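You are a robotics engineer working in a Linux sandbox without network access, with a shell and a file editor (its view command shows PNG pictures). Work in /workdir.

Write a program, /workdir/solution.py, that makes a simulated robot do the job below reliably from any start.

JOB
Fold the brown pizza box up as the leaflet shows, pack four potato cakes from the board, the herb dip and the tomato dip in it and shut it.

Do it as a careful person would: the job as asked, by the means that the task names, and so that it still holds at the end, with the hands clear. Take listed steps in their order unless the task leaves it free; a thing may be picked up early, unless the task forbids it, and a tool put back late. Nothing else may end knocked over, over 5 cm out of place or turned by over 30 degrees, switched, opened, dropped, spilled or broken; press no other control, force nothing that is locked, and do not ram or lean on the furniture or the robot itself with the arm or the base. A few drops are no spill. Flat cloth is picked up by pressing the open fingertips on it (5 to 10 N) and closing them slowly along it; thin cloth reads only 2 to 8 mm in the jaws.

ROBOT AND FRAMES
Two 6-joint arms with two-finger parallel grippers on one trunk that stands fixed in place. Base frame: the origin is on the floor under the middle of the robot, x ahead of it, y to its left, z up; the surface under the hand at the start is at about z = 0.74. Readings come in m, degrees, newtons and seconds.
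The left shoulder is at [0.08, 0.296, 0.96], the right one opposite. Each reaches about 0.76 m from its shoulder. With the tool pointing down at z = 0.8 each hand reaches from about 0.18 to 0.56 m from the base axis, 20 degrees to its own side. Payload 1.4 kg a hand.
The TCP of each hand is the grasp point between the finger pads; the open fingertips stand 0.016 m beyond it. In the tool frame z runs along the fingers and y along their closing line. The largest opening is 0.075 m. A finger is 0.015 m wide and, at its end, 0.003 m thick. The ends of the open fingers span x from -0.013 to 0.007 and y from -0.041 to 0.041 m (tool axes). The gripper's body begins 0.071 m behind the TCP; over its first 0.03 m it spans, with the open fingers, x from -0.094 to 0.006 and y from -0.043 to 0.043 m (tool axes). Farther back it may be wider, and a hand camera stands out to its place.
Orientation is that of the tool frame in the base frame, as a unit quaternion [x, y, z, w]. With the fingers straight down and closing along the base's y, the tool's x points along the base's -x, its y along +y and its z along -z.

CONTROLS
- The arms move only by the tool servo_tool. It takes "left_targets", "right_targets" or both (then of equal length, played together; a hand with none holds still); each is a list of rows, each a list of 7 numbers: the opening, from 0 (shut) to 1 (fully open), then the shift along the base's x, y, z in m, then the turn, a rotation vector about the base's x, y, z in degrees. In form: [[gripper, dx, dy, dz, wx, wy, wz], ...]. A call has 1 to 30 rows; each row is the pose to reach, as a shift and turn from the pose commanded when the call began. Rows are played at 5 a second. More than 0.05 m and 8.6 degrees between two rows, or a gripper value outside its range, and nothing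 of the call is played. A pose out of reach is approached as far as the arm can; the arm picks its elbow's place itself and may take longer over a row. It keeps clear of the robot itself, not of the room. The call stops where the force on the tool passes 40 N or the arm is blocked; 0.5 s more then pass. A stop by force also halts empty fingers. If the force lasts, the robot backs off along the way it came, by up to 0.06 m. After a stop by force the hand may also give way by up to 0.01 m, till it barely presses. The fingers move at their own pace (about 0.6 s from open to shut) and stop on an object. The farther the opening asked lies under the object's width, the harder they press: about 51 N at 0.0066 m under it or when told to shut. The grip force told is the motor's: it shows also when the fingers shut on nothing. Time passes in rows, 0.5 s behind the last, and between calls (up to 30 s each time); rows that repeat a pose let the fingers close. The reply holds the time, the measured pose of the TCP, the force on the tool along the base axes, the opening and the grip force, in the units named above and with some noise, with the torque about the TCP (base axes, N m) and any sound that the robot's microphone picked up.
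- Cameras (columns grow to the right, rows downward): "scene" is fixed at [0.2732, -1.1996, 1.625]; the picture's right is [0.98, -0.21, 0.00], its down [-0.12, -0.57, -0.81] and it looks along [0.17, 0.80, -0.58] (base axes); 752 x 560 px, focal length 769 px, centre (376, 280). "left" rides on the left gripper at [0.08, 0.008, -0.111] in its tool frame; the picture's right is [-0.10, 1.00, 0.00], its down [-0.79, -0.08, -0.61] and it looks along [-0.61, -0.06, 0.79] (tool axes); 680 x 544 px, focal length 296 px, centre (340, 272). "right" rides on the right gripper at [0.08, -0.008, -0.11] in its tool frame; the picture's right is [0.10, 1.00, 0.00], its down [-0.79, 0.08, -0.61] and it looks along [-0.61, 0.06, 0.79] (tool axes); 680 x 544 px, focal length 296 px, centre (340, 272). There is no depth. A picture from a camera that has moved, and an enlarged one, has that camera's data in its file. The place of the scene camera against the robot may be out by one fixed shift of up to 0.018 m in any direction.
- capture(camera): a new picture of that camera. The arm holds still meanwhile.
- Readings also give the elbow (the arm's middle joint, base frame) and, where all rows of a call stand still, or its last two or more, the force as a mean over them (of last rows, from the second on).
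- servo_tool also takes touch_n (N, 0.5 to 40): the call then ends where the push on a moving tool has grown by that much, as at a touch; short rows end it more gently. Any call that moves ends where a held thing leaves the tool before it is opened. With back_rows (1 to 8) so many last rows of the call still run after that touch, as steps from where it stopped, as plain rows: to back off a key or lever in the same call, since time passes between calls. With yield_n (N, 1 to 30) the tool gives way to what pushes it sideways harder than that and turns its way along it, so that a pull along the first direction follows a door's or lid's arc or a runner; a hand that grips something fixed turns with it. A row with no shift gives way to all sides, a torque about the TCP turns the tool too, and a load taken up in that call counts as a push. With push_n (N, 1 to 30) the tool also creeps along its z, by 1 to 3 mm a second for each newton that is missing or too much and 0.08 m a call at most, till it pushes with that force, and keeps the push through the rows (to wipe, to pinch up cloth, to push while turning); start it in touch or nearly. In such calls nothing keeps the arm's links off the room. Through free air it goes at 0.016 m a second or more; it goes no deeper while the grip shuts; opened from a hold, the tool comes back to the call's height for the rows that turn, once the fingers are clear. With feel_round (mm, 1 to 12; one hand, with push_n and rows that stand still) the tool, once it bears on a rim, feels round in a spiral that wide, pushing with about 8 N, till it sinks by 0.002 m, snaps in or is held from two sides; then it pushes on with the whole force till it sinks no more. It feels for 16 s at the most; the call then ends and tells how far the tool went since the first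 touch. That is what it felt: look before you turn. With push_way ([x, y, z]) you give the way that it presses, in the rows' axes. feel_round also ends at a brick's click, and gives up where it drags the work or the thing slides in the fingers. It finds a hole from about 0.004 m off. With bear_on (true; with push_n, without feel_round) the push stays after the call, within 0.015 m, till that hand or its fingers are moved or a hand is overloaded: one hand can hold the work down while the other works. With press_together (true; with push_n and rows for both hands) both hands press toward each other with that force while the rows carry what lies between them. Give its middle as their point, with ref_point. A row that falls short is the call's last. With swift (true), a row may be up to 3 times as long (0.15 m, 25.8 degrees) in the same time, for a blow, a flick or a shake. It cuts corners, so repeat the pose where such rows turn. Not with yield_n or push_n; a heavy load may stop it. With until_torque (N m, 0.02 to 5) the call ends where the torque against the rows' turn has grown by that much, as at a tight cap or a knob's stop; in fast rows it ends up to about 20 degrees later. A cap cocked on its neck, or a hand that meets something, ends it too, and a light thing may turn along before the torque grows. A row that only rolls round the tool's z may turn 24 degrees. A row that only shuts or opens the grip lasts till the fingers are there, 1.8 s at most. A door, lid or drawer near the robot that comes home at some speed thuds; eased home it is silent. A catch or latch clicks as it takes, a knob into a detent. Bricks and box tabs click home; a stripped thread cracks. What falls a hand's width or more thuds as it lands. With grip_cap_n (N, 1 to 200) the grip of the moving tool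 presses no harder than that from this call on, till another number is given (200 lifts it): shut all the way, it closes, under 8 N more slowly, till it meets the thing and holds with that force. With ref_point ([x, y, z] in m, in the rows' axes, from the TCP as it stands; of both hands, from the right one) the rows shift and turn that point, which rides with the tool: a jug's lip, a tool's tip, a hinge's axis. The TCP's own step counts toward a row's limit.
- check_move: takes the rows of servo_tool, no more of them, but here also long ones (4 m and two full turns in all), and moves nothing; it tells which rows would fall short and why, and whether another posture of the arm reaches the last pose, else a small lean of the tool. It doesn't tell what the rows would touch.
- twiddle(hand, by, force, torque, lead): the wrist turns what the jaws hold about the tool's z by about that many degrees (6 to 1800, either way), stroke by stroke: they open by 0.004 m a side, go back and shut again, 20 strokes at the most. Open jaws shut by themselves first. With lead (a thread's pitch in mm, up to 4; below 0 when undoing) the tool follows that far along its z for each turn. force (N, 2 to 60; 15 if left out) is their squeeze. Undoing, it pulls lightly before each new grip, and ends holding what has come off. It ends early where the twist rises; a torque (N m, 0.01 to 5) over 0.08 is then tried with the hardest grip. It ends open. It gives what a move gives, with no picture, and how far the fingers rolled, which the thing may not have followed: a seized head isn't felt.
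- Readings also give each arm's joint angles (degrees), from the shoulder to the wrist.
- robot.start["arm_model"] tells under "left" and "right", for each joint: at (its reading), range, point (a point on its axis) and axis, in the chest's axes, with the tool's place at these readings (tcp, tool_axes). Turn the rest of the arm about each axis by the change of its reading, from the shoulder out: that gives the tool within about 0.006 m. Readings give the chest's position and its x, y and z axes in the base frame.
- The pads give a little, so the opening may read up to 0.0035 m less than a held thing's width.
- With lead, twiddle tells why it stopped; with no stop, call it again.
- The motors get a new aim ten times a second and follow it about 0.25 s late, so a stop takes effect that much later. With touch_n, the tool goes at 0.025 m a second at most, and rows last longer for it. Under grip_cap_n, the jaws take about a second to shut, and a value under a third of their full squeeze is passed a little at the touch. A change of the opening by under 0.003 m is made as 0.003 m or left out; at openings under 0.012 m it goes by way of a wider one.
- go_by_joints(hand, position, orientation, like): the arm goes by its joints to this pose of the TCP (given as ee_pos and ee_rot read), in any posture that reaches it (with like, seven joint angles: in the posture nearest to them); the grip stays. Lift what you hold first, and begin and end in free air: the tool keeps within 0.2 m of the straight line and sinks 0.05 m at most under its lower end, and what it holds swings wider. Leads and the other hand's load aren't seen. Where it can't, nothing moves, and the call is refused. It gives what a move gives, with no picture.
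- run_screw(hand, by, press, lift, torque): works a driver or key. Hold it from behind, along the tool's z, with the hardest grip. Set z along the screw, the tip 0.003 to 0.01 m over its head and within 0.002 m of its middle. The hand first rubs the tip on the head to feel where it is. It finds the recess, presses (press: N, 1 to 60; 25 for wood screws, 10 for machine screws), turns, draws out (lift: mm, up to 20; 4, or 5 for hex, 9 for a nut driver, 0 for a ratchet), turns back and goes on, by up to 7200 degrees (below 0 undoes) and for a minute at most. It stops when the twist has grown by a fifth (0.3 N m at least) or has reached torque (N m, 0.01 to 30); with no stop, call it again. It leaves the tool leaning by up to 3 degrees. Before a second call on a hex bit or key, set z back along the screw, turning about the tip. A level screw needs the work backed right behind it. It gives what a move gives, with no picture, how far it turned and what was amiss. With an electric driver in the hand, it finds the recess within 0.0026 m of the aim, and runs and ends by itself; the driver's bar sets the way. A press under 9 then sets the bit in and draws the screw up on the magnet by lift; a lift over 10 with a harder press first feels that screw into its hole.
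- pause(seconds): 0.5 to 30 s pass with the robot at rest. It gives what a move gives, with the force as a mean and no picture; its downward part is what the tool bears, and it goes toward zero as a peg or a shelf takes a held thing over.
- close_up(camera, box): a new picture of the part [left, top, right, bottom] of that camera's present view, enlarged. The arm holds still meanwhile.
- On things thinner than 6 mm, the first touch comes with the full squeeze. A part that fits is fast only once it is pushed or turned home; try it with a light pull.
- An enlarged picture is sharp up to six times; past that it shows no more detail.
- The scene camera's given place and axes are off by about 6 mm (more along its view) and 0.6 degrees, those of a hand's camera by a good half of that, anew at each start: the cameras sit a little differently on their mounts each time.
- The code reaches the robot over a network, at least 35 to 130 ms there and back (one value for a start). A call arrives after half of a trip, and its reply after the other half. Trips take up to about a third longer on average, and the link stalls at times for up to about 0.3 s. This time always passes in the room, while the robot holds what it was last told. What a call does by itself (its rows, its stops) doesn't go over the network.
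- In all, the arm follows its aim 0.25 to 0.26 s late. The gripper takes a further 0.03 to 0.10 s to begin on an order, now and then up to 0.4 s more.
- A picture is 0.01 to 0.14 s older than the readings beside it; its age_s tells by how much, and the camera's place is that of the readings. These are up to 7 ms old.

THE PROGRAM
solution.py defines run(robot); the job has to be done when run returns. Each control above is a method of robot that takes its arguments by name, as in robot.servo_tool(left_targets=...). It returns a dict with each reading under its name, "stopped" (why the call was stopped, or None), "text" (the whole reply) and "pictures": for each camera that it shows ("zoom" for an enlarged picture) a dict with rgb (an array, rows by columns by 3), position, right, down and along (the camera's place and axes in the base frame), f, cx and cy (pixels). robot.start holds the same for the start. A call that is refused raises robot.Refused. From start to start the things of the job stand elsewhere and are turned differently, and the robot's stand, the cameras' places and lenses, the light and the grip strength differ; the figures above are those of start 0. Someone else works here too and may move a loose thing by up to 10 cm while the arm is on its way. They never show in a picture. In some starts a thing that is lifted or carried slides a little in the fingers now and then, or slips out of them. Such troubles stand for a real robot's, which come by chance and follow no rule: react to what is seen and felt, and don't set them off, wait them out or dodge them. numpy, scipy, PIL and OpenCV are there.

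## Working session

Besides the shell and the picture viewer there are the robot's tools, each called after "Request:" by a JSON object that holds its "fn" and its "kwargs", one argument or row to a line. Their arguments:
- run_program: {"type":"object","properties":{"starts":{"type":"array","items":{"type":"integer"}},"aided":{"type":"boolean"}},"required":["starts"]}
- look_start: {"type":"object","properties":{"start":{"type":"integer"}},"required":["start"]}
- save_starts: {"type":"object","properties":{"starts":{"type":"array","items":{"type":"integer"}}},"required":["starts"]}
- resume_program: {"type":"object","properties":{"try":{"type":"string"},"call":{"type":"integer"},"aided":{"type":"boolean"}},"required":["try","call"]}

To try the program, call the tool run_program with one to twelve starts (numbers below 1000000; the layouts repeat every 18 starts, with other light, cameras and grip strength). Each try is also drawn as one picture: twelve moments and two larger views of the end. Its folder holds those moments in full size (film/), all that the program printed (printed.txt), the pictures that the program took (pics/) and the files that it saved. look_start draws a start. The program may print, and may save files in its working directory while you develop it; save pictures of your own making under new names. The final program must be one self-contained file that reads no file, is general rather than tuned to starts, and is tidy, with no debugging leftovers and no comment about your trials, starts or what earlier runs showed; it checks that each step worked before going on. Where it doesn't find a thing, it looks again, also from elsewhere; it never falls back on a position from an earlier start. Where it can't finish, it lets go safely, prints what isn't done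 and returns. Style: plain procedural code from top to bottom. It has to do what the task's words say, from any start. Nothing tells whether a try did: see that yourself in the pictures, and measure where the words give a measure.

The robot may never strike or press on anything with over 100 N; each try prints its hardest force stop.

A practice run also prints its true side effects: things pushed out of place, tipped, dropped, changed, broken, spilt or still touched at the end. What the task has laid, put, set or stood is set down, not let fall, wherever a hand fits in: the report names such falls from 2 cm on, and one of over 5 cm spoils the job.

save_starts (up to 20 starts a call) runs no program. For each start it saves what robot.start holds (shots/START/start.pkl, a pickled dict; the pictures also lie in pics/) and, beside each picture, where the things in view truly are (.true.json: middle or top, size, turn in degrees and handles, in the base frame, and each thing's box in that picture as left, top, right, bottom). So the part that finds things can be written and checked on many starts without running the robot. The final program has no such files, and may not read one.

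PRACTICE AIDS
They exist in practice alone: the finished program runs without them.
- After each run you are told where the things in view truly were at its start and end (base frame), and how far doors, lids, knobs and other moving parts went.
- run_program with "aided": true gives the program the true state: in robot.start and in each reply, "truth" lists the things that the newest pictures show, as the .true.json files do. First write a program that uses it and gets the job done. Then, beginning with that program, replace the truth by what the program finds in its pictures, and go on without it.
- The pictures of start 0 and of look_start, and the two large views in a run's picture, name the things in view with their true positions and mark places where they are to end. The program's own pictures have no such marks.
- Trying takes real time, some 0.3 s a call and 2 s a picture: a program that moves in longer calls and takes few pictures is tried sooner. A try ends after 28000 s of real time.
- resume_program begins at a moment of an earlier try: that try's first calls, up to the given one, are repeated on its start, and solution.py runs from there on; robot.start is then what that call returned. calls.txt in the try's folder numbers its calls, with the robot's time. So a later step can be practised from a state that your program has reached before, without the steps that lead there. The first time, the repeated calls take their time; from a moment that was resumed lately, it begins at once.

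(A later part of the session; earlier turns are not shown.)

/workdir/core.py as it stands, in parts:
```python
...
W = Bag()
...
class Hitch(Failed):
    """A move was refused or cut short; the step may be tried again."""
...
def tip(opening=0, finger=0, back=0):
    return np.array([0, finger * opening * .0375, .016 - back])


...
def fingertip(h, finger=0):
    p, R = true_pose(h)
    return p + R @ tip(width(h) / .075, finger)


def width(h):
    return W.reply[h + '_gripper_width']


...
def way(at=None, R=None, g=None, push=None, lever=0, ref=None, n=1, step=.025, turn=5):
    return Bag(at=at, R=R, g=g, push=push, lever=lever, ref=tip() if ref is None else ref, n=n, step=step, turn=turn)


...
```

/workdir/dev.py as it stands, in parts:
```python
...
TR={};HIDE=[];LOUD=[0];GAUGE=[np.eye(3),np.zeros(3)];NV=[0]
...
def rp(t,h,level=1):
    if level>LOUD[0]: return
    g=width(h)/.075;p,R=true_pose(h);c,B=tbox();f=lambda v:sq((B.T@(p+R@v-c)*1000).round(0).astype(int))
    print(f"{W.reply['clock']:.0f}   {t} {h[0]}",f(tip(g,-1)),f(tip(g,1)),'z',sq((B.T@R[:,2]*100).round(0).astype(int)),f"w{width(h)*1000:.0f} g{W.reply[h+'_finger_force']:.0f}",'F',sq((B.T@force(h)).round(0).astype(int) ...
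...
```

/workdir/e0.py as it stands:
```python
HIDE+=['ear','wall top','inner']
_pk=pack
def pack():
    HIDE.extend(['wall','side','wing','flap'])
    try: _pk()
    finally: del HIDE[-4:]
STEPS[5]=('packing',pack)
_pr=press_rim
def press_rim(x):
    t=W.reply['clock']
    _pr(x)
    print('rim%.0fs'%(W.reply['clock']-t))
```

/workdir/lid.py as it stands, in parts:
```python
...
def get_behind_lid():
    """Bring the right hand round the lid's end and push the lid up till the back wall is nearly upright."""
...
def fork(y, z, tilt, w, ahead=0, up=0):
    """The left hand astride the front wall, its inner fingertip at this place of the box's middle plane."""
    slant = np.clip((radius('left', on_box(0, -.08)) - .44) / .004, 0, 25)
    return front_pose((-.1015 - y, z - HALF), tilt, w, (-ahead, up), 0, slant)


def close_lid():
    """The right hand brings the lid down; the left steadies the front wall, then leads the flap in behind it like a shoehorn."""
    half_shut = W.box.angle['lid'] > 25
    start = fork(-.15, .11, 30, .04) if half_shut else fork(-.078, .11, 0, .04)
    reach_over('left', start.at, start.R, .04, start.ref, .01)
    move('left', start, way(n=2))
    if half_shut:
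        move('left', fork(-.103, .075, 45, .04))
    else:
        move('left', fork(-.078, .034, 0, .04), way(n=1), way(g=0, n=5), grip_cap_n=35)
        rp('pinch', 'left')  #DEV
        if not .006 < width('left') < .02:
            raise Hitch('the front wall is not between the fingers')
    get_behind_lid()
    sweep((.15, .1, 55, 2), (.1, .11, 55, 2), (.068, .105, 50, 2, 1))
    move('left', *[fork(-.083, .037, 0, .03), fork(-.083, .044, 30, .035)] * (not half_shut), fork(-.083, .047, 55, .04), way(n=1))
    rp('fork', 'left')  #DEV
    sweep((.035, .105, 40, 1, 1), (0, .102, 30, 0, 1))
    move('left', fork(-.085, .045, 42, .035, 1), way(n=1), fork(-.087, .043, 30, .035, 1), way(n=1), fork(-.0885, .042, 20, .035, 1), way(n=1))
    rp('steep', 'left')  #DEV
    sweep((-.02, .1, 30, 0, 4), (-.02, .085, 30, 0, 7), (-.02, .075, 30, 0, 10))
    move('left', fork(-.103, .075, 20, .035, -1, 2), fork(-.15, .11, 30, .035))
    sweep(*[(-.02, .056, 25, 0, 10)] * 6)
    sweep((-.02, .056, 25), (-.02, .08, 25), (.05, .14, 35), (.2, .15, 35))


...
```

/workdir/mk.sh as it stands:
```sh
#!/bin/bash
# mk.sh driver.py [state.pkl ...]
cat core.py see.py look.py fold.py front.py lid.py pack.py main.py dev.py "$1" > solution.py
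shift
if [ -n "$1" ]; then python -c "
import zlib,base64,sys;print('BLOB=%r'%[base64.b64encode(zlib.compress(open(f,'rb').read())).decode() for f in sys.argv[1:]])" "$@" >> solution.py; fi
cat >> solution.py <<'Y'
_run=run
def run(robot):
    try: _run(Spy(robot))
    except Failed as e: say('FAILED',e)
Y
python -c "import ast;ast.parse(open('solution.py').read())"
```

```bash
cd /workdir && cut -c1-200 runs/123_start33/log.txt
```

```text
blob 0 [ 0.7 22.1]
1642 see1131 @386,-85,180 d-1,-1,0.6 312/377 l=-0 bw=31 | fw=89
stock 2 c12,-289:92 c-65,-330:80 c-30,-213:70 c-105,-249:47 h48,-170:85 t90,-245:65
  try 14 -31 25 [0.295 0.159]
  try 14 -16 25 [0.295 0.159]
  try 14 -46 25 [0.295 0.159]
gt44.5/5.4
1670 see1154 @384,-85,181 d-4,-1,0.6 89/96 | bw=32
  try 14 -17 15 [0.372 0.203]
gc40.9/2.7
1695 see1173 @385,-86,181 d-3,-2,0.7 54/58 | bw=32
  try 14 -38 15 [0.337 0.084]
gh44.9/5.4
1718 see1192 @384,-85,180 d-4,0,0.4 94/101 | bw=32 fw=89
  try 14 -8 12 [0.449 0.245]
gc41.2/2.4
1743 see1211 @385,-90,181 d-2,-5,0.7 55/66 | bw=32 fw=89
  try 14 -26 12 [0.415 0.128]
gc41.8/2.4
1766 see1230 @385,-86,180 d-3,-1,0.2 144/170 | fw=89
  try 14 -17 12 [0.49  0.165]
1785 EXTRA ['stopped in row 15 (left hand): the held thing left the tool; the commanded pose is now the measured one']
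gc39.5/4.6
1790 see1251 @385,-85,180 d-3,-1,0.6 107/145 | fw=89
1807 see1265 @385,-85,181 d-3,-1,0.7 285/350 l=-1 bw=32 | fw=89
stock 1 c-34,-50:92 c38,-51:89 c39,4:81 c36,57:80 h-37,2:85 t-40,55:70
MARK packing 1271 1816
1845 EXTRA ['stopped in row 3 (left hand): the held thing left the tool; the commanded pose is now the measured one']
1867 see1307 @392,-67,183 d-3,-5,-0.2 310/393 l=107 bw=78 | TILT2 bw=88 fw=90 lf=84
MARK shutting the box 1307 1867
The box is folded, packed and shut.
```

View /workdir/runs/123_start33/film.png

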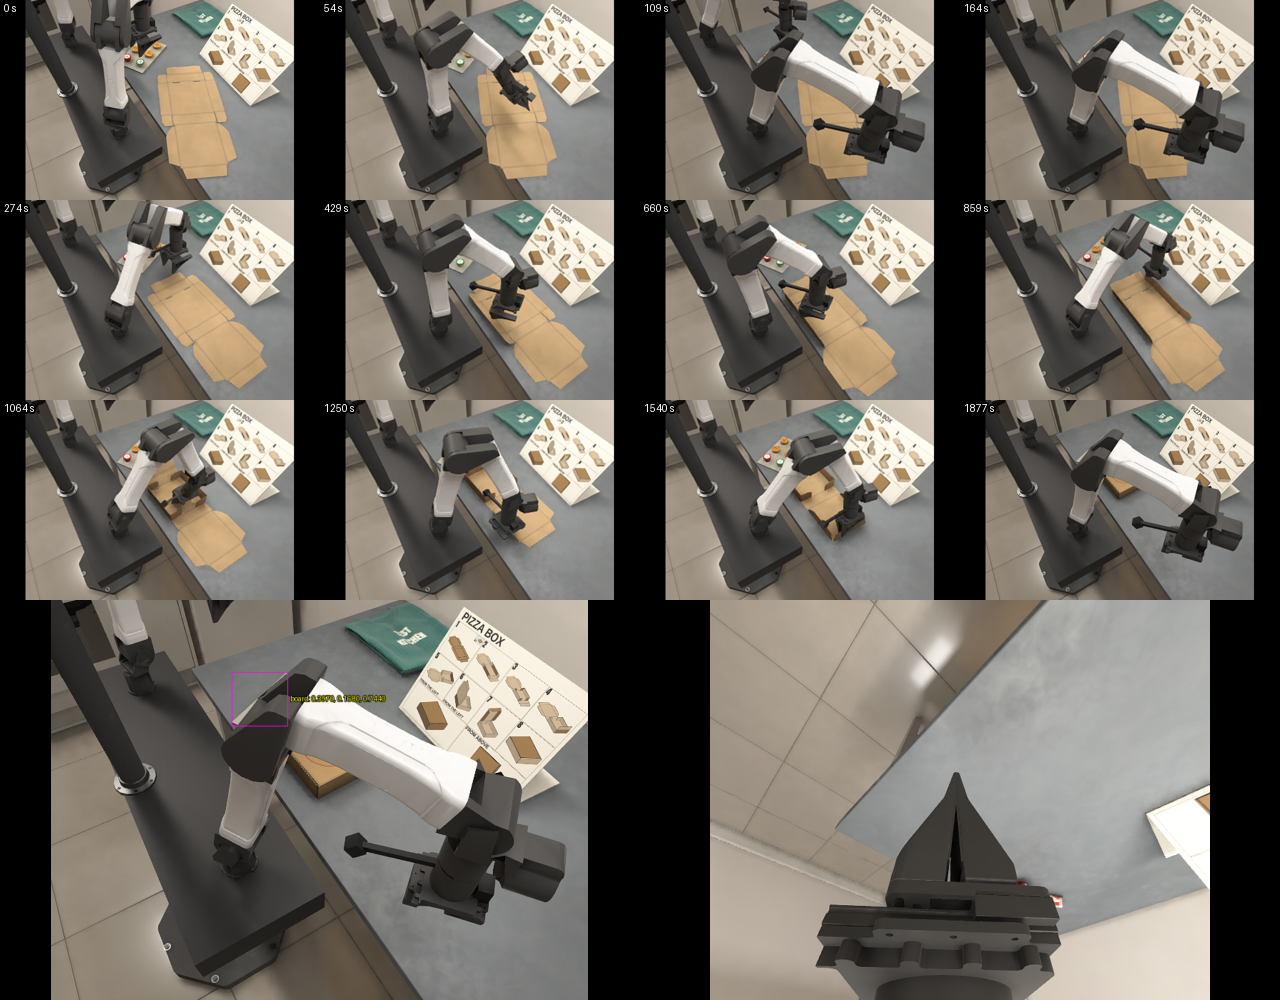

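```bash
cd /workdir && cat > e17.py <<'E'
HIDE+=['ear','wall top','inner','side','wing']
_cl=close_lid;_mv=move
def close_lid():
    global move
    def mv(h,*w,**k):
        _mv(h,*w,**k)
        b=TR.get('brown pizza box');W.robot.r.capture(camera='right') if 0 else 0
        LOUD[0]=1;rp('m',h);LOUD[0]=0
    move=mv
    try: _cl()
    finally: move=_mv
E
./mk.sh e17.py runs/122_start33/st1125.pkl
```

```text
(no output)
```

Request:
{"fn": "resume_program", "kwargs": {
  "try": "122_start33",
  "call": 1125,
  "aided": true
}}

```text
start 33: the program ran to its end; ended at 1882 s after 192 calls; force stops 0; side effects: none; picture: runs/124_start33/film.png
truly, at the start (base frame, m): brown pizza box middle [0.441, -0.233, 0.741], turned 154.0 degrees; potato cake middle [0.496, 0.166, 0.758], turned -61.0 degrees; brown pizza box inside top [0.441, -0.234, 0.743], turned 154.0 degrees; potato cake middle [0.453, 0.241, 0.758], turned 9.0 degrees; potato cake middle [0.419, 0.125, 0.758], turned 79.0 degrees; potato cake middle [0.375, 0.199, 0.758], turned 149.0 degrees; herb dip middle [0.34, 0.08, 0.761], turned 119.0 degrees; tomato dip middle [0.298, 0.156, 0.761], turned 119.0 degrees; brown pizza box right front ear middle [0.389, -0.064, 0.741], turned to -0.0 degrees (shut 90.0, open 0.0); brown pizza box right side middle [0.332, -0.178, 0.741], turned to 0.0 degrees (shut 90.0, open 0.0); board middle [0.396, 0.161, 0.744], turned 119.0 degrees; brown pizza box right back ear middle [0.276, -0.292, 0.741], turned to 0.0 degrees (shut 90.0, open 0.0); brown pizza box front wall middle [0.498, -0.119, 0.741], turned to -0.0 degrees (shut 90.0, open 0.0); brown pizza box wall top middle [0.511, -0.093, 0.741], turned to -0.0 degrees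 (shut 90.0, open 0.0); brown pizza box inner wall middle [0.523, -0.068, 0.741], turned to 0.0 degrees (shut 90.0, open 0.0); brown pizza box back wall middle [0.385, -0.347, 0.741], turned to -0.0 degrees (shut 90.0, open 0.0)
truly, at the end (base frame, m): board middle [0.398, 0.172, 0.744], turned 117.0 degrees; brown pizza box wall top middle [0.385, 0.031, 0.793], turned to 85.6 degrees (shut 90.0, open 0.0); brown pizza box front wall middle [0.384, 0.035, 0.767], turned to 89.5 degrees (shut 90.0, open 0.0); brown pizza box inner wall middle [0.385, 0.028, 0.768], turned to 94.5 degrees (shut 90.0, open 0.0); brown pizza box back wall middle [0.395, -0.17, 0.767], turned to 87.6 degrees (shut 90.0, open 0.0)
truly, parts that move: brown pizza box right front ear turns from 90 (shut) to 0 (open) degrees: -0 at the start, -0 to 89.6 on the way, 89.6 at the end; brown pizza box right side turns from 90 (shut) to 0 (open) degrees: 0 at the start, 0 to 90 on the way, 89.9 at the end; brown pizza box right back ear turns from 90 (shut) to 0 (open) degrees: 0 at the start, 0 to 90.1 on the way, 89.5 at the end; brown pizza box front wall turns from 90 (shut) to 0 (open) degrees: -0 at the start, -0 to 90.1 on the way, 89.5 at the end; brown pizza box wall top turns from 90 (shut) to 0 (open) degrees: -0 at the start, -0 to 87.8 on the way, 85.6 at the end; brown pizza box inner wall turns from 90 (shut) to 0 (open) degrees: 0 at the start, 0 to 94.5 on the way, 94.5 at the end; brown pizza box back wall turns from 90 (shut) to 0 (open) degrees: -0 at the start, -0 to 90.5 on the way, 87.6 at the end; brown pizza box left front ear turns from 90 (shut) to 0 (open) degrees: 89.6 at the start, 89.6 to 90 on the way, 89.6 at the end
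packing 1277; box 1312;
```

```bash
cd /workdir && sed -n '/MARK packing/,$p' runs/124_start33/log.txt | cut -c1-200
```

```text
MARK packing 1277 1822
1825   m l 3,-80,110 4,-119,110 z -3,0,-100 w40 g0 F 7,-5,-2 b -3,-1 fw=89 lf=48
1830   m l 4,-94,33 4,-103,33 z -3,0,-100 w9 g32 F 0,-1,4 b -3,-1 fw=90
1838   m r 4,238,91 4,238,91 z -22,-83,-51 w0 g38 F -2,4,-2 b -3,-1 fw=90 lf=48
1840   m r 6,164,93 6,164,93 z -22,-84,-50 w0 g38 F -3,5,-2 b -3,-1 bw=59 fw=90 l=3
1843   m r 6,77,107 6,77,107 z -26,-77,-58 w0 g38 F -4,6,0 b -5,-7 bw=90 fw=90 l=28
1846   m l 8,-79,42 9,-103,10 z -1,80,-59 w40 g1 F -1,-1,3 b -6,-9 bw=90 fw=90 l=28
1848   m r 7,10,99 7,10,99 z -37,-49,-79 w0 g38 F 5,2,1 b -6,-9 fw=90 l=66 lf=48
1850 EXTRA ['stopped in row 4 (left hand): the held thing left the tool; the commanded pose is now the measured one']
1852   m l 4,-86,40 4,-118,28 z -3,36,-93 w34 g0 F 4,-7,-2 b -10,-7 fw=90 l=63 lf=82
1855   m r 10,9,78 10,9,78 z -40,-44,-80 w0 g38 F 3,8,24 b -11,-17 fw=89 l=81 lf=99
1857   m l -1,-129,109 -3,-160,90 z 0,51,-86 w36 g0 F -6,2,-1 b -5,-19 bw=88 fw=90 l=94
1860   m r 14,9,53 14,9,53 z -37,-39,-84 w0 g38 F 5,8,20 b -5,-20 bw=90 fw=90 l=92
1865   m r 14,221,148 14,221,148 z -37,-56,-74 w0 g39 F 3,-4,0 b -6,-21 bw=88 fw=90 l=94 lf=84
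1872 see1312 @388,-64,184 d-2,-1,0.8 395/495 l=95 bw=85 | bw=88 fw=90 lf=84
MARK shutting the box 1312 1872
The box is folded, packed and shut.
```

```bash
cd /workdir && python - <<'E'
s=open('lid.py').read()
s=s.replace('''def close_lid():
    """The right hand brings the lid down; the left steadies the front wall, then leads the flap in behind it like a shoehorn."""
    half_shut''','''def pinch_front():
    """Take the front wall in the left hand, and set the box back by as much as shutting it will push it towards the board."""
    move('left', fork(-.078, .034, 0, .04), way(n=1), way(g=0, n=5), grip_cap_n=35)
    rp('pinch', 'left')  #DEV
    if not .006 < width('left') < .02:
        raise Hitch('the front wall is not between the fingers')
    a, before = W.arm['left'], fingertip('left')
    move('left', way(a.p + a.R @ tip() + W.box.B[:, 1] * .022, step=.006), way(n=2))
    W.box.c = W.box.c + (fingertip('left') - before) * [1, 1, 0]


def close_lid():
    """The right hand brings the lid down; the left steadies the front wall, then leads the flap in behind it like a shoehorn."""
    half_shut''')
s=s.replace('''        move('left', fork(-.078, .034, 0, .04), way(n=1), way(g=0, n=5), grip_cap_n=35)
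        rp('pinch', 'left')  #DEV
        if not .006 < width('left') < .02:
            raise Hitch('the front wall is not between the fingers')
    get_behind_lid()''','''        pinch_front()
    get_behind_lid()''')
open('lid.py','w').write(s)
E
./mk.sh e17.py runs/122_start33/st1125.pkl
```

```text
(no output)
```

Request:
{"fn": "resume_program", "kwargs": {
  "try": "122_start33",
  "call": 1125,
  "aided": true
}}

```text
start 33: the program ran to its end; ended at 1879 s after 191 calls; force stops 0; side effects: none; picture: runs/125_start33/film.png
truly, at the start (base frame, m): brown pizza box middle [0.441, -0.233, 0.741], turned 154.0 degrees; potato cake middle [0.496, 0.166, 0.758], turned -61.0 degrees; brown pizza box inside top [0.441, -0.234, 0.743], turned 154.0 degrees; potato cake middle [0.453, 0.241, 0.758], turned 9.0 degrees; potato cake middle [0.419, 0.125, 0.758], turned 79.0 degrees; potato cake middle [0.375, 0.199, 0.758], turned 149.0 degrees; herb dip middle [0.34, 0.08, 0.761], turned 119.0 degrees; tomato dip middle [0.298, 0.156, 0.761], turned 119.0 degrees; brown pizza box right front ear middle [0.389, -0.064, 0.741], turned to -0.0 degrees (shut 90.0, open 0.0); brown pizza box right side middle [0.332, -0.178, 0.741], turned to 0.0 degrees (shut 90.0, open 0.0); board middle [0.396, 0.161, 0.744], turned 119.0 degrees; brown pizza box right back ear middle [0.276, -0.292, 0.741], turned to 0.0 degrees (shut 90.0, open 0.0); brown pizza box front wall middle [0.498, -0.119, 0.741], turned to -0.0 degrees (shut 90.0, open 0.0); brown pizza box wall top middle [0.511, -0.093, 0.741], turned to -0.0 degrees (shut 90.0, open 0.0); brown pizza box inner wall middle [0.523, -0.068, 0.741], turned to 0.0 degrees (shut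 90.0, open 0.0); brown pizza box back wall middle [0.385, -0.347, 0.741], turned to -0.0 degrees (shut 90.0, open 0.0)
truly, at the end (base frame, m): board middle [0.396, 0.161, 0.744], turned 119.0 degrees; brown pizza box wall top middle [0.396, 0.015, 0.793], turned to 85.2 degrees (shut 90.0, open 0.0); brown pizza box front wall middle [0.396, 0.018, 0.767], turned to 89.5 degrees (shut 90.0, open 0.0); brown pizza box inner wall middle [0.396, 0.011, 0.768], turned to 94.4 degrees (shut 90.0, open 0.0); brown pizza box back wall middle [0.407, -0.186, 0.767], turned to 87.6 degrees (shut 90.0, open 0.0)
truly, parts that move: brown pizza box right front ear turns from 90 (shut) to 0 (open) degrees: -0 at the start, -0 to 89.6 on the way, 89.6 at the end; brown pizza box right side turns from 90 (shut) to 0 (open) degrees: 0 at the start, 0 to 90 on the way, 89.9 at the end; brown pizza box right back ear turns from 90 (shut) to 0 (open) degrees: 0 at the start, 0 to 90.2 on the way, 89.5 at the end; brown pizza box front wall turns from 90 (shut) to 0 (open) degrees: -0 at the start, -0 to 90.5 on the way, 89.5 at the end; brown pizza box wall top turns from 90 (shut) to 0 (open) degrees: -0 at the start, -0 to 87.8 on the way, 85.2 at the end; brown pizza box inner wall turns from 90 (shut) to 0 (open) degrees: 0 at the start, 0 to 94.4 on the way, 94.4 at the end; brown pizza box back wall turns from 90 (shut) to 0 (open) degrees: -0 at the start, -0 to 90.5 on the way, 87.6 at the end; brown pizza box left front ear turns from 90 (shut) to 0 (open) degrees: 89.6 at the start, 89.6 to 90 on the way, 89.6 at the end
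packing 1274; box 1311;
```

```bash
cd /workdir && sed -n '/MARK packing/,$p' runs/125_start33/log.txt | cut -c1-200
```

```text
MARK packing 1274 1817
1820   m l 3,-78,111 3,-118,111 z -3,0,-100 w40 g0 F 6,-4,-1 b -2,-1 fw=89 lf=48
1824   m l 4,-94,32 4,-103,32 z -3,0,-100 w9 g33 F -2,2,4 b -2,0 fw=90
1826   m l 6,-92,34 6,-101,34 z -3,-1,-100 w9 g32 F 6,-7,0 b -6,16 fw=90
1834   m r 10,234,90 10,234,90 z -24,-83,-51 w0 g38 F -3,4,-2 b -5,-1 fw=90 lf=48
1836   m r 11,163,94 11,163,94 z -23,-84,-49 w0 g38 F -2,4,-2 b -5,-1 bw=59 fw=90 l=4
1839   m r 10,78,108 10,78,108 z -27,-77,-58 w0 g38 F -2,7,3 b -6,-6 bw=90 fw=90 l=26
1843   m l 10,-79,43 9,-103,11 z -3,81,-59 w40 g1 F 0,-3,3 b -13,-13 TILT3 bw=90 fw=90 l=25
1845   m r 15,15,99 15,15,99 z -39,-47,-79 w0 g39 F 2,2,-2 b -13,-13 fw=90 l=65 lf=48
1847 EXTRA ['stopped in row 5 (left hand): the held thing left the tool; the commanded pose is now the measured one']
1849   m l 8,-87,40 7,-119,28 z -7,35,-93 w34 g0 F 4,-7,0 b -17,-7 fw=90 l=63 lf=81
1851   m r 19,5,68 19,5,68 z -41,-42,-81 w0 g38 F 1,4,15 b -22,-13 fw=90 l=86 lf=101
1853   m l 6,-129,108 5,-159,91 z -6,50,-86 w35 g0 F -4,2,-1 b -14,-21 bw=88 fw=90 l=94
1856   m r 24,8,53 24,8,53 z -37,-40,-84 w0 g39 F 5,7,19 b -15,-21 bw=90 fw=90 l=92
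1861   m r 23,223,148 23,223,148 z -37,-56,-74 w0 g38 F 3,-4,-1 b -15,-23 bw=88 fw=90 l=94 lf=85
1869 see1311 @399,-80,184 d-1,-1,1.0 408/484 l=95 bw=85 | bw=88 fw=90 lf=85
MARK shutting the box 1311 1869
The box is folded, packed and shut.
```

```bash
cd /workdir && ./mk.sh e0.py; mkdir -p old/c13a; cp core.py see.py look.py fold.py front.py lid.py pack.py main.py old/c13a/; df -h /workdir | tail -1
```

```text
/dev/vda        252G  8.2G   73G  11% /
```

Request:
{"fn": "run_program", "kwargs": {
  "starts": [18,19,24,26,27,29,31,35],
  "aided": true
}}

```text
start 18: the program ran to its end; ended at 2045 s after 1404 calls; force stops 2, the hardest at 40 N; side effects: none; picture: runs/126_start18/film.png
truly, at the start (base frame, m): brown pizza box middle [0.413, -0.176, 0.741], turned -142.0 degrees; potato cake middle [0.521, 0.133, 0.758], turned -109.0 degrees; brown pizza box inside top [0.414, -0.177, 0.743], turned -142.0 degrees; potato cake middle [0.547, 0.215, 0.758], turned -39.0 degrees; potato cake middle [0.464, 0.244, 0.758], turned 101.0 degrees; potato cake middle [0.439, 0.162, 0.758], turned 31.0 degrees; herb dip middle [0.353, 0.19, 0.761], turned 71.0 degrees; tomato dip middle [0.381, 0.272, 0.761], turned 71.0 degrees; brown pizza box inner wall middle [0.299, -0.031, 0.741], turned to 0.0 degrees (shut 90.0, open 0.0); brown pizza box wall top middle [0.317, -0.053, 0.741], turned to -0.0 degrees (shut 90.0, open 0.0); brown pizza box front wall middle [0.335, -0.076, 0.741], turned to -0.0 degrees (shut 90.0, open 0.0); board middle [0.45, 0.202, 0.744], turned 71.0 degrees; brown pizza box right front ear middle [0.239, -0.151, 0.741], turned to -0.0 degrees (shut 90.0, open 0.0); brown pizza box left front ear middle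 [0.43, 0.0, 0.741], turned to -0.0 degrees (shut 90.0, open 0.0); brown pizza box right side middle [0.317, -0.251, 0.741], turned to 0.0 degrees (shut 90.0, open 0.0); brown pizza box left side middle [0.509, -0.1, 0.741], turned to 0.0 degrees (shut 90.0, open 0.0)
truly, at the end (base frame, m): board middle [0.45, 0.202, 0.744], turned 71.0 degrees; brown pizza box wall top middle [0.389, 0.023, 0.793], turned to 79.9 degrees (shut 90.0, open 0.0); brown pizza box front wall middle [0.389, 0.026, 0.767], turned to 89.5 degrees (shut 90.0, open 0.0); brown pizza box inner wall middle [0.39, 0.019, 0.769], turned to 99.2 degrees (shut 90.0, open 0.0); brown pizza box back wall middle [0.41, -0.177, 0.767], turned to 88.4 degrees (shut 90.0, open 0.0)
truly, parts that move: brown pizza box inner wall turns from 90 (shut) to 0 (open) degrees: 0 at the start, -1.1 to 123.3 on the way, 99.2 at the end; brown pizza box wall top turns from 90 (shut) to 0 (open) degrees: -0 at the start, -0 to 82.6 on the way, 79.9 at the end; brown pizza box front wall turns from 90 (shut) to 0 (open) degrees: -0 at the start, -1 to 90.6 on the way, 89.5 at the end; brown pizza box right front ear turns from 90 (shut) to 0 (open) degrees: -0 at the start, -1.3 to 163.3 on the way, 89.6 at the end; brown pizza box left front ear turns from 90 (shut) to 0 (open) degrees: -0 at the start, -27.8 to 160 on the way, 89.6 at the end; brown pizza box right side turns from 90 (shut) to 0 (open) degrees: 0 at the start, 0 to 93 on the way, 89.9 at the end; brown pizza box left side turns from 90 (shut) to 0 (open) degrees: 0 at the start, 0 to 148.1 on the way, 89.6 at the end; brown pizza box right back ear turns from 90 (shut) to 0 (open) degrees: 0 at the start, -1.3 to 162.8 on the way, 89.5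 at the end
food 79; up 486; in 582; wall 791; wings 1127; lid 1177; packing 1361; box 1399;

start 19: the program ran to its end; ended at 1919 s after 1306 calls; force stops 0; side effects: none; picture: runs/126_start19/film.png
truly, at the start (base frame, m): brown pizza box middle [0.497, -0.201, 0.741], turned -149.0 degrees; potato cake middle [0.464, 0.222, 0.758], turned 80.0 degrees; brown pizza box inside top [0.498, -0.202, 0.743], turned -149.0 degrees; potato cake middle [0.45, 0.137, 0.758], turned 150.0 degrees; potato cake middle [0.537, 0.12, 0.758], turned -70.0 degrees; potato cake middle [0.549, 0.205, 0.758], turned -140.0 degrees; herb dip middle [0.639, 0.19, 0.761], turned -100.0 degrees; tomato dip middle [0.623, 0.106, 0.761], turned -100.0 degrees; brown pizza box right front ear middle [0.327, -0.155, 0.741], turned to -0.0 degrees (shut 90.0, open 0.0); brown pizza box inner wall middle [0.401, -0.043, 0.741], turned to 0.0 degrees (shut 90.0, open 0.0); brown pizza box wall top middle [0.416, -0.067, 0.741], turned to -0.0 degrees (shut 90.0, open 0.0); brown pizza box front wall middle [0.431, -0.092, 0.741], turned to -0.0 degrees (shut 90.0, open 0.0); brown pizza box right side middle [0.393, -0.264, 0.741], turned to 0.0 degrees (shut 90.0, open 0.0); board middle [0.544, 0.164, 0.744], turned -100.0 degrees; brown pizza box left front ear middle [0.535, -0.029, 0.741], turned to -0.0 degrees (shut 90.0, open 0.0); brown pizza box left side middle [0.602, -0.138, 0.741], turned to 0.0 degrees (shut 90.0, open 0.0)
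truly, at the end (base frame, m): board middle [0.545, 0.164, 0.744], turned -100.0 degrees; brown pizza box wall top middle [0.432, 0.029, 0.793], turned to 79.8 degrees (shut 90.0, open 0.0); brown pizza box front wall middle [0.432, 0.032, 0.767], turned to 89.5 degrees (shut 90.0, open 0.0); brown pizza box inner wall middle [0.432, 0.025, 0.769], turned to 99.2 degrees (shut 90.0, open 0.0)
truly, parts that move: brown pizza box right front ear turns from 90 (shut) to 0 (open) degrees: -0 at the start, -3.7 to 163.7 on the way, 89.6 at the end; brown pizza box inner wall turns from 90 (shut) to 0 (open) degrees: 0 at the start, -1.1 to 126.8 on the way, 99.2 at the end; brown pizza box wall top turns from 90 (shut) to 0 (open) degrees: -0 at the start, -0 to 85 on the way, 79.8 at the end; brown pizza box front wall turns from 90 (shut) to 0 (open) degrees: -0 at the start, -1 to 90.6 on the way, 89.5 at the end; brown pizza box right side turns from 90 (shut) to 0 (open) degrees: 0 at the start, 0 to 122.6 on the way, 90.2 at the end; brown pizza box left front ear turns from 90 (shut) to 0 (open) degrees: -0 at the start, -27.8 to 158.5 on the way, 89.6 at the end; brown pizza box left side turns from 90 (shut) to 0 (open) degrees: 0 at the start, 0 to 147.8 on the way, 89.6 at the end; brown pizza box right back ear turns from 90 (shut) to 0 (open) degrees: 0 at the start, -3.7 to 161.8 on the way, 89.5 at the end
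food 79; up 441; in 541; wall 682; wings 1002; lid 1054; packing 1198; box 1302;

start 24: the program ran to its end; ended at 1820 s after 1297 calls; force stops 3, the hardest at 40 N; side effects: none; picture: runs/126_start24/film.png
truly, at the start (base frame, m): brown pizza box middle [0.481, -0.189, 0.741], turned 165.0 degrees; potato cake middle [0.372, 0.106, 0.758], turned 145.0 degrees; brown pizza box inside top [0.48, -0.19, 0.743], turned 165.0 degrees; potato cake middle [0.457, 0.082, 0.758], turned -75.0 degrees; potato cake middle [0.476, 0.166, 0.758], turned -145.0 degrees; potato cake middle [0.392, 0.19, 0.758], turned 75.0 degrees; herb dip middle [0.564, 0.144, 0.761], turned -105.0 degrees; tomato dip middle [0.542, 0.061, 0.761], turned -105.0 degrees; brown pizza box right side middle [0.363, -0.158, 0.741], turned to 0.0 degrees (shut 90.0, open 0.0); brown pizza box right back ear middle [0.331, -0.28, 0.741], turned to 0.0 degrees (shut 90.0, open 0.0); brown pizza box right front ear middle [0.395, -0.034, 0.741], turned to -0.0 degrees (shut 90.0, open 0.0); brown pizza box back wall middle [0.448, -0.312, 0.741], turned to -0.0 degrees (shut 90.0, open 0.0); brown pizza box front wall middle [0.513, -0.066, 0.741], turned to -0.0 degrees (shut 90.0, open 0.0); brown pizza box wall top middle [0.521, -0.038, 0.741], turned to -0.0 degrees (shut 90.0, open 0.0); brown pizza box right lid wing middle [0.308, -0.405, 0.741], turned to 0.0 degrees (shut 90.0, open 0.0); brown pizza box inner wall middle [0.528, -0.01, 0.741], turned to 0.0 degrees (shut 90.0, open 0.0)
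truly, at the end (base frame, m): brown pizza box middle [0.394, -0.088, 0.741], turned -173.0 degrees; board middle [0.468, 0.125, 0.744], turned -105.0 degrees; brown pizza box wall top middle [0.382, 0.01, 0.793], turned to 80.3 degrees (shut 90.0, open 0.0); brown pizza box front wall middle [0.381, 0.013, 0.767], turned to 89.5 degrees (shut 90.0, open 0.0); brown pizza box inner wall middle [0.382, 0.006, 0.769], turned to 98.8 degrees (shut 90.0, open 0.0); brown pizza box lid flap middle [0.383, 0.002, 0.766], turned to 87.0 degrees (shut 90.0, open 0.0); brown pizza box back wall middle [0.406, -0.189, 0.767], turned to 88.6 degrees (shut 90.0, open 0.0)
truly, parts that move: brown pizza box right side turns from 90 (shut) to 0 (open) degrees: 0 at the start, 0 to 129.7 on the way, 90.2 at the end; brown pizza box right back ear turns from 90 (shut) to 0 (open) degrees: 0 at the start, -0.9 to 162.6 on the way, 89.5 at the end; brown pizza box right front ear turns from 90 (shut) to 0 (open) degrees: -0 at the start, -0.9 to 162.8 on the way, 89.6 at the end; brown pizza box back wall turns from 90 (shut) to 0 (open) degrees: -0 at the start, -0.4 to 90.5 on the way, 88.6 at the end; brown pizza box front wall turns from 90 (shut) to 0 (open) degrees: -0 at the start, -1.5 to 90.6 on the way, 89.5 at the end; brown pizza box wall top turns from 90 (shut) to 0 (open) degrees: -0 at the start, -0 to 83.2 on the way, 80.3 at the end; brown pizza box right lid wing turns from 90 (shut) to 0 (open) degrees: 0 at the start, 0 to 127 on the way, 90.8 at the end; brown pizza box inner wall turns from 90 (shut) to 0 (open) degrees: 0 at the start, 0 to 125.9 on the way, 98.8 at the end
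food 79; up 461; in 589; wall 781; wings 1060; lid 1111; packing 1255; box 1292;

start 26: the program ran to its end; ended at 1716 s after 1215 calls; force stops 0; side effects: none; picture: runs/126_start26/film.png
truly, at the start (base frame, m): brown pizza box middle [0.493, -0.147, 0.741], turned -161.0 degrees; potato cake middle [0.434, 0.154, 0.758], turned 156.0 degrees; brown pizza box inside top [0.493, -0.149, 0.743], turned -161.0 degrees; potato cake middle [0.524, 0.234, 0.758], turned -134.0 degrees; potato cake middle [0.522, 0.148, 0.758], turned -64.0 degrees; potato cake middle [0.438, 0.24, 0.758], turned 86.0 degrees; herb dip middle [0.615, 0.229, 0.761], turned -94.0 degrees; tomato dip middle [0.61, 0.143, 0.761], turned -94.0 degrees; brown pizza box right front ear middle [0.336, -0.066, 0.741], turned to -0.0 degrees (shut 90.0, open 0.0); brown pizza box right side middle [0.377, -0.187, 0.741], turned to 0.0 degrees (shut 90.0, open 0.0); brown pizza box front wall middle [0.452, -0.027, 0.741], turned to -0.0 degrees (shut 90.0, open 0.0); brown pizza box wall top middle [0.442, 0.001, 0.741], turned to -0.0 degrees (shut 90.0, open 0.0); brown pizza box inner wall middle [0.433, 0.027, 0.741], turned to 0.0 degrees (shut 90.0, open 0.0); board middle [0.525, 0.191, 0.744], turned -94.0 degrees; brown pizza box right back ear middle [0.418, -0.307, 0.741], turned to 0.0 degrees (shut 90.0, open 0.0); brown pizza box left front ear middle [0.567, 0.013, 0.741], turned to -0.0 degrees (shut 90.0, open 0.0)
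truly, at the end (base frame, m): board middle [0.525, 0.191, 0.744], turned -94.0 degrees; brown pizza box wall top middle [0.398, 0.016, 0.793], turned to 80.0 degrees (shut 90.0, open 0.0); brown pizza box front wall middle [0.398, 0.02, 0.767], turned to 89.5 degrees (shut 90.0, open 0.0); brown pizza box inner wall middle [0.398, 0.013, 0.769], turned to 99.1 degrees (shut 90.0, open 0.0); brown pizza box back wall middle [0.414, -0.184, 0.767], turned to 87.6 degrees (shut 90.0, open 0.0)
truly, parts that move: brown pizza box right front ear turns from 90 (shut) to 0 (open) degrees: -0 at the start, -1 to 163.9 on the way, 89.6 at the end; brown pizza box right side turns from 90 (shut) to 0 (open) degrees: 0 at the start, 0 to 130.2 on the way, 89.6 at the end; brown pizza box front wall turns from 90 (shut) to 0 (open) degrees: -0 at the start, -1 to 90.6 on the way, 89.5 at the end; brown pizza box wall top turns from 90 (shut) to 0 (open) degrees: -0 at the start, -0 to 83 on the way, 80 at the end; brown pizza box inner wall turns from 90 (shut) to 0 (open) degrees: 0 at the start, 0 to 122.3 on the way, 99.1 at the end; brown pizza box right back ear turns from 90 (shut) to 0 (open) degrees: 0 at the start, -0.2 to 162.6 on the way, 89.4 at the end; brown pizza box left front ear turns from 90 (shut) to 0 (open) degrees: -0 at the start, -24.6 to 159.7 on the way, 89.6 at the end; brown pizza box back wall turns from 90 (shut) to 0 (open) degrees: -0 at the start, -0.5 to 90.5 on the way, 87.6 at the end
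food 79; up 390; in 506; wall 705; wings 977; lid 1029; packing 1173; box 1210;

start 27: the program ran to its end; ended at 1876 s after 1262 calls; force stops 0; side effects: none; picture: runs/126_start27/film.png
truly, at the start (base frame, m): brown pizza box middle [0.489, -0.259, 0.741], turned 173.0 degrees; potato cake middle [0.404, 0.014, 0.758], turned 162.0 degrees; brown pizza box inside top [0.489, -0.261, 0.743], turned 173.0 degrees; potato cake middle [0.492, 0.016, 0.758], turned -58.0 degrees; potato cake middle [0.399, 0.1, 0.758], turned 92.0 degrees; potato cake middle [0.486, 0.101, 0.758], turned -128.0 degrees; herb dip middle [0.577, 0.105, 0.761], turned -88.0 degrees; tomato dip middle [0.58, 0.019, 0.761], turned -88.0 degrees; brown pizza box right side middle [0.368, -0.244, 0.741], turned to 0.0 degrees (shut 90.0, open 0.0); brown pizza box right front ear middle [0.384, -0.118, 0.741], turned to -0.0 degrees (shut 90.0, open 0.0); brown pizza box front wall middle [0.505, -0.133, 0.741], turned to -0.0 degrees (shut 90.0, open 0.0); brown pizza box wall top middle [0.509, -0.104, 0.741], turned to -0.0 degrees (shut 90.0, open 0.0); brown pizza box right back ear middle [0.352, -0.37, 0.741], turned to 0.0 degrees (shut 90.0, open 0.0); brown pizza box inner wall middle [0.512, -0.076, 0.741], turned to 0.0 degrees (shut 90.0, open 0.0); brown pizza box back wall middle [0.473, -0.386, 0.741], turned to -0.0 degrees (shut 90.0, open 0.0); brown pizza box left side middle [0.61, -0.275, 0.741], turned to 0.0 degrees (shut 90.0, open 0.0)
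truly, at the end (base frame, m): brown pizza box back wall middle [0.343, -0.248, 0.767], turned to 88.7 degrees (shut 90.0, open 0.0); board middle [0.49, 0.059, 0.744], turned -88.0 degrees; brown pizza box right lid wing middle [0.244, -0.156, 0.769], turned to 90.2 degrees (shut 90.0, open 0.0); brown pizza box wall top middle [0.329, -0.048, 0.793], turned to 80.5 degrees (shut 90.0, open 0.0); brown pizza box right side middle [0.239, -0.153, 0.767], turned to 90.0 degrees (shut 90.0, open 0.0); brown pizza box lid middle [0.336, -0.152, 0.789], turned to 93.2 degrees (shut 90.0, open 0.0); brown pizza box front wall middle [0.329, -0.045, 0.767], turned to 89.5 degrees (shut 90.0, open 0.0)
truly, parts that move: brown pizza box right side turns from 90 (shut) to 0 (open) degrees: 0 at the start, 0 to 128.7 on the way, 90 at the end; brown pizza box right front ear turns from 90 (shut) to 0 (open) degrees: -0 at the start, -1 to 162.7 on the way, 89.6 at the end; brown pizza box front wall turns from 90 (shut) to 0 (open) degrees: -0 at the start, -1 to 90.6 on the way, 89.5 at the end; brown pizza box wall top turns from 90 (shut) to 0 (open) degrees: -0 at the start, -0 to 83.5 on the way, 80.5 at the end; brown pizza box right back ear turns from 90 (shut) to 0 (open) degrees: 0 at the start, -1 to 162.5 on the way, 89.5 at the end; brown pizza box inner wall turns from 90 (shut) to 0 (open) degrees: 0 at the start, 0 to 126.8 on the way, 98.6 at the end; brown pizza box back wall turns from 90 (shut) to 0 (open) degrees: -0 at the start, -0.5 to 90.5 on the way, 88.7 at the end; brown pizza box left side turns from 90 (shut) to 0 (open) degrees: 0 at the start, 0 to 148.3 on the way, 89.6 at the end
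food 82; up 428; in 540; wall 697; wings 1019; lid 1071; packing 1218; box 1257;

start 29: the program ran to its end; ended at 1988 s after 1370 calls; force stops 1, the hardest at 40 N; side effects: potato cake broken; picture: runs/126_start29/film.png
truly, at the start (base frame, m): brown pizza box middle [0.523, -0.253, 0.741], turned 150.0 degrees; potato cake middle [0.617, 0.015, 0.758], turned -104.0 degrees; brown pizza box inside top [0.522, -0.254, 0.743], turned 150.0 degrees; potato cake middle [0.551, 0.121, 0.758], turned 106.0 degrees; potato cake middle [0.636, 0.099, 0.758], turned -34.0 degrees; potato cake middle [0.533, 0.037, 0.758], turned 36.0 degrees; herb dip middle [0.444, 0.058, 0.761], turned 76.0 degrees; tomato dip middle [0.465, 0.142, 0.761], turned 76.0 degrees; brown pizza box right side middle [0.417, -0.191, 0.741], turned to 0.0 degrees (shut 90.0, open 0.0); brown pizza box right front ear middle [0.482, -0.081, 0.741], turned to -0.0 degrees (shut 90.0, open 0.0); brown pizza box right back ear middle [0.354, -0.301, 0.741], turned to 0.0 degrees (shut 90.0, open 0.0); brown pizza box front wall middle [0.587, -0.143, 0.741], turned to -0.0 degrees (shut 90.0, open 0.0); brown pizza box back wall middle [0.459, -0.363, 0.741], turned to -0.0 degrees (shut 90.0, open 0.0); brown pizza box wall top middle [0.602, -0.118, 0.741], turned to -0.0 degrees (shut 90.0, open 0.0); brown pizza box right lid wing middle [0.299, -0.414, 0.741], turned to 0.0 degrees (shut 90.0, open 0.0); brown pizza box inner wall middle [0.616, -0.093, 0.741], turned to 0.0 degrees (shut 90.0, open 0.0)
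truly, at the end (base frame, m): brown pizza box middle [0.386, -0.103, 0.741], turned -176.0 degrees; brown pizza box wall top middle [0.379, -0.005, 0.793], turned to 85.2 degrees (shut 90.0, open 0.0); brown pizza box front wall middle [0.379, -0.002, 0.767], turned to 89.4 degrees (shut 90.0, open 0.0); brown pizza box lid flap middle [0.38, -0.013, 0.783], turned to 89.5 degrees (shut 90.0, open 0.0); brown pizza box back wall middle [0.392, -0.206, 0.767], turned to 87.3 degrees (shut 90.0, open 0.0); brown pizza box inner wall middle [0.379, -0.009, 0.768], turned to 94.0 degrees (shut 90.0, open 0.0); board middle [0.54, 0.079, 0.744], turned 76.0 degrees
truly, parts that move: brown pizza box right side turns from 90 (shut) to 0 (open) degrees: 0 at the start, 0 to 127.6 on the way, 89.8 at the end; brown pizza box right front ear turns from 90 (shut) to 0 (open) degrees: -0 at the start, -1.3 to 163.7 on the way, 89.6 at the end; brown pizza box right back ear turns from 90 (shut) to 0 (open) degrees: 0 at the start, -0.3 to 163.6 on the way, 89.4 at the end; brown pizza box front wall turns from 90 (shut) to 0 (open) degrees: -0 at the start, -0.8 to 90.9 on the way, 89.4 at the end; brown pizza box back wall turns from 90 (shut) to 0 (open) degrees: -0 at the start, -0.5 to 90.5 on the way, 87.3 at the end; brown pizza box wall top turns from 90 (shut) to 0 (open) degrees: -0 at the start, -0 to 88.9 on the way, 85.2 at the end; brown pizza box right lid wing turns from 90 (shut) to 0 (open) degrees: 0 at the start, 0 to 125.9 on the way, 90.7 at the end; brown pizza box inner wall turns from 90 (shut) to 0 (open) degrees: 0 at the start, 0 to 121.6 on the way, 94 at the end
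food 79; up 404; in 520; wall 666; wings 1015; lid 1066; packing 1326; box 1365;

start 31: the program ran to its end; ended at 1920 s after 1344 calls; force stops 1, the hardest at 40 N; side effects: none; picture: runs/126_start31/film.png
truly, at the start (base frame, m): brown pizza box middle [0.512, -0.174, 0.741], turned 177.0 degrees; potato cake middle [0.431, 0.198, 0.758], turned 97.0 degrees; brown pizza box inside top [0.512, -0.176, 0.743], turned 177.0 degrees; potato cake middle [0.517, 0.208, 0.758], turned -123.0 degrees; potato cake middle [0.531, 0.124, 0.758], turned -53.0 degrees; potato cake middle [0.444, 0.113, 0.758], turned 167.0 degrees; herb dip middle [0.607, 0.221, 0.761], turned -83.0 degrees; tomato dip middle [0.618, 0.136, 0.761], turned -83.0 degrees; brown pizza box right side middle [0.39, -0.167, 0.741], turned to 0.0 degrees (shut 90.0, open 0.0); brown pizza box right front ear middle [0.398, -0.04, 0.741], turned to -0.0 degrees (shut 90.0, open 0.0); brown pizza box right back ear middle [0.383, -0.293, 0.741], turned to 0.0 degrees (shut 90.0, open 0.0); brown pizza box front wall middle [0.52, -0.047, 0.741], turned to -0.0 degrees (shut 90.0, open 0.0); brown pizza box wall top middle [0.521, -0.018, 0.741], turned to -0.0 degrees (shut 90.0, open 0.0); brown pizza box back wall middle [0.505, -0.301, 0.741], turned to -0.0 degrees (shut 90.0, open 0.0); brown pizza box inner wall middle [0.523, 0.01, 0.741], turned to 0.0 degrees (shut 90.0, open 0.0); brown pizza box right lid wing middle [0.385, -0.42, 0.741], turned to 0.0 degrees (shut 90.0, open 0.0)
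truly, at the end (base frame, m): board middle [0.525, 0.167, 0.744], turned -83.0 degrees; brown pizza box wall top middle [0.388, 0.029, 0.793], turned to 78.9 degrees (shut 90.0, open 0.0); brown pizza box front wall middle [0.388, 0.032, 0.767], turned to 89.6 degrees (shut 90.0, open 0.0); brown pizza box inner wall middle [0.389, 0.025, 0.769], turned to 100.3 degrees (shut 90.0, open 0.0); brown pizza box back wall middle [0.409, -0.171, 0.767], turned to 87.6 degrees (shut 90.0, open 0.0)
truly, parts that move: brown pizza box right side turns from 90 (shut) to 0 (open) degrees: 0 at the start, 0 to 128.3 on the way, 89.9 at the end; brown pizza box right front ear turns from 90 (shut) to 0 (open) degrees: -0 at the start, -0.6 to 163.5 on the way, 89.6 at the end; brown pizza box right back ear turns from 90 (shut) to 0 (open) degrees: 0 at the start, -0.3 to 161.1 on the way, 89.5 at the end; brown pizza box front wall turns from 90 (shut) to 0 (open) degrees: -0 at the start, -1 to 91.5 on the way, 89.6 at the end; brown pizza box wall top turns from 90 (shut) to 0 (open) degrees: -0 at the start, -0 to 81.6 on the way, 78.9 at the end; brown pizza box back wall turns from 90 (shut) to 0 (open) degrees: -0 at the start, -0.5 to 90.5 on the way, 87.6 at the end; brown pizza box inner wall turns from 90 (shut) to 0 (open) degrees: 0 at the start, -1.2 to 121.4 on the way, 100.3 at the end; brown pizza box right lid wing turns from 90 (shut) to 0 (open) degrees: 0 at the start, 0 to 128.5 on the way, 90.7 at the end
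food 79; up 472; in 584; wall 730; wings 1094; lid 1144; packing 1300; box 1339;

start 35: the program ran to its end; ended at 1830 s after 1206 calls; force stops 1, the hardest at 40 N; side effects: none; picture: runs/126_start35/film.png
truly, at the start (base frame, m): brown pizza box middle [0.532, -0.143, 0.741], turned 169.0 degrees; potato cake middle [0.39, 0.214, 0.758], turned 107.0 degrees; brown pizza box inside top [0.531, -0.144, 0.743], turned 169.0 degrees; potato cake middle [0.417, 0.132, 0.758], turned 177.0 degrees; potato cake middle [0.502, 0.157, 0.758], turned -43.0 degrees; potato cake middle [0.474, 0.238, 0.758], turned -113.0 degrees; herb dip middle [0.561, 0.266, 0.761], turned -73.0 degrees; tomato dip middle [0.586, 0.183, 0.761], turned -73.0 degrees; brown pizza box right side middle [0.412, -0.119, 0.741], turned to 0.0 degrees (shut 90.0, open 0.0); brown pizza box right back ear middle [0.388, -0.244, 0.741], turned to 0.0 degrees (shut 90.0, open 0.0); brown pizza box right front ear middle [0.436, 0.006, 0.741], turned to -0.0 degrees (shut 90.0, open 0.0); board middle [0.489, 0.199, 0.744], turned -73.0 degrees; brown pizza box back wall middle [0.508, -0.267, 0.741], turned to -0.0 degrees (shut 90.0, open 0.0); brown pizza box front wall middle [0.556, -0.018, 0.741], turned to -0.0 degrees (shut 90.0, open 0.0); brown pizza box wall top middle [0.561, 0.011, 0.741], turned to -0.0 degrees (shut 90.0, open 0.0); brown pizza box right lid wing middle [0.373, -0.369, 0.741], turned to 0.0 degrees (shut 90.0, open 0.0)
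truly, at the end (base frame, m): board middle [0.489, 0.199, 0.744], turned -73.0 degrees; brown pizza box wall top middle [0.394, 0.015, 0.793], turned to 84.7 degrees (shut 90.0, open 0.0); brown pizza box front wall middle [0.393, 0.018, 0.767], turned to 89.5 degrees (shut 90.0, open 0.0); brown pizza box inner wall middle [0.394, 0.011, 0.768], turned to 94.4 degrees (shut 90.0, open 0.0); brown pizza box lid flap middle [0.394, 0.007, 0.774], turned to 87.8 degrees (shut 90.0, open 0.0); brown pizza box back wall middle [0.411, -0.185, 0.767], turned to 87.5 degrees (shut 90.0, open 0.0)
truly, parts that move: brown pizza box right side turns from 90 (shut) to 0 (open) degrees: 0 at the start, 0 to 121.5 on the way, 89.7 at the end; brown pizza box right back ear turns from 90 (shut) to 0 (open) degrees: 0 at the start, -1.3 to 163.2 on the way, 89.4 at the end; brown pizza box right front ear turns from 90 (shut) to 0 (open) degrees: -0 at the start, -1.3 to 164 on the way, 89.6 at the end; brown pizza box back wall turns from 90 (shut) to 0 (open) degrees: -0 at the start, -0.5 to 90.5 on the way, 87.5 at the end; brown pizza box front wall turns from 90 (shut) to 0 (open) degrees: -0 at the start, -0.4 to 90.6 on the way, 89.5 at the end; brown pizza box wall top turns from 90 (shut) to 0 (open) degrees: -0 at the start, -0.4 to 88.3 on the way, 84.7 at the end; brown pizza box right lid wing turns from 90 (shut) to 0 (open) degrees: 0 at the start, 0 to 129.6 on the way, 90.3 at the end; brown pizza box lid flap turns from 90 (shut) to 0 (open) degrees: 0 at the start, -0.1 to 135.8 on the way, 87.8 at the end
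food 79; up 440; in 526; wall 684; wings 960; lid 1016; packing 1163; box 1201;
```

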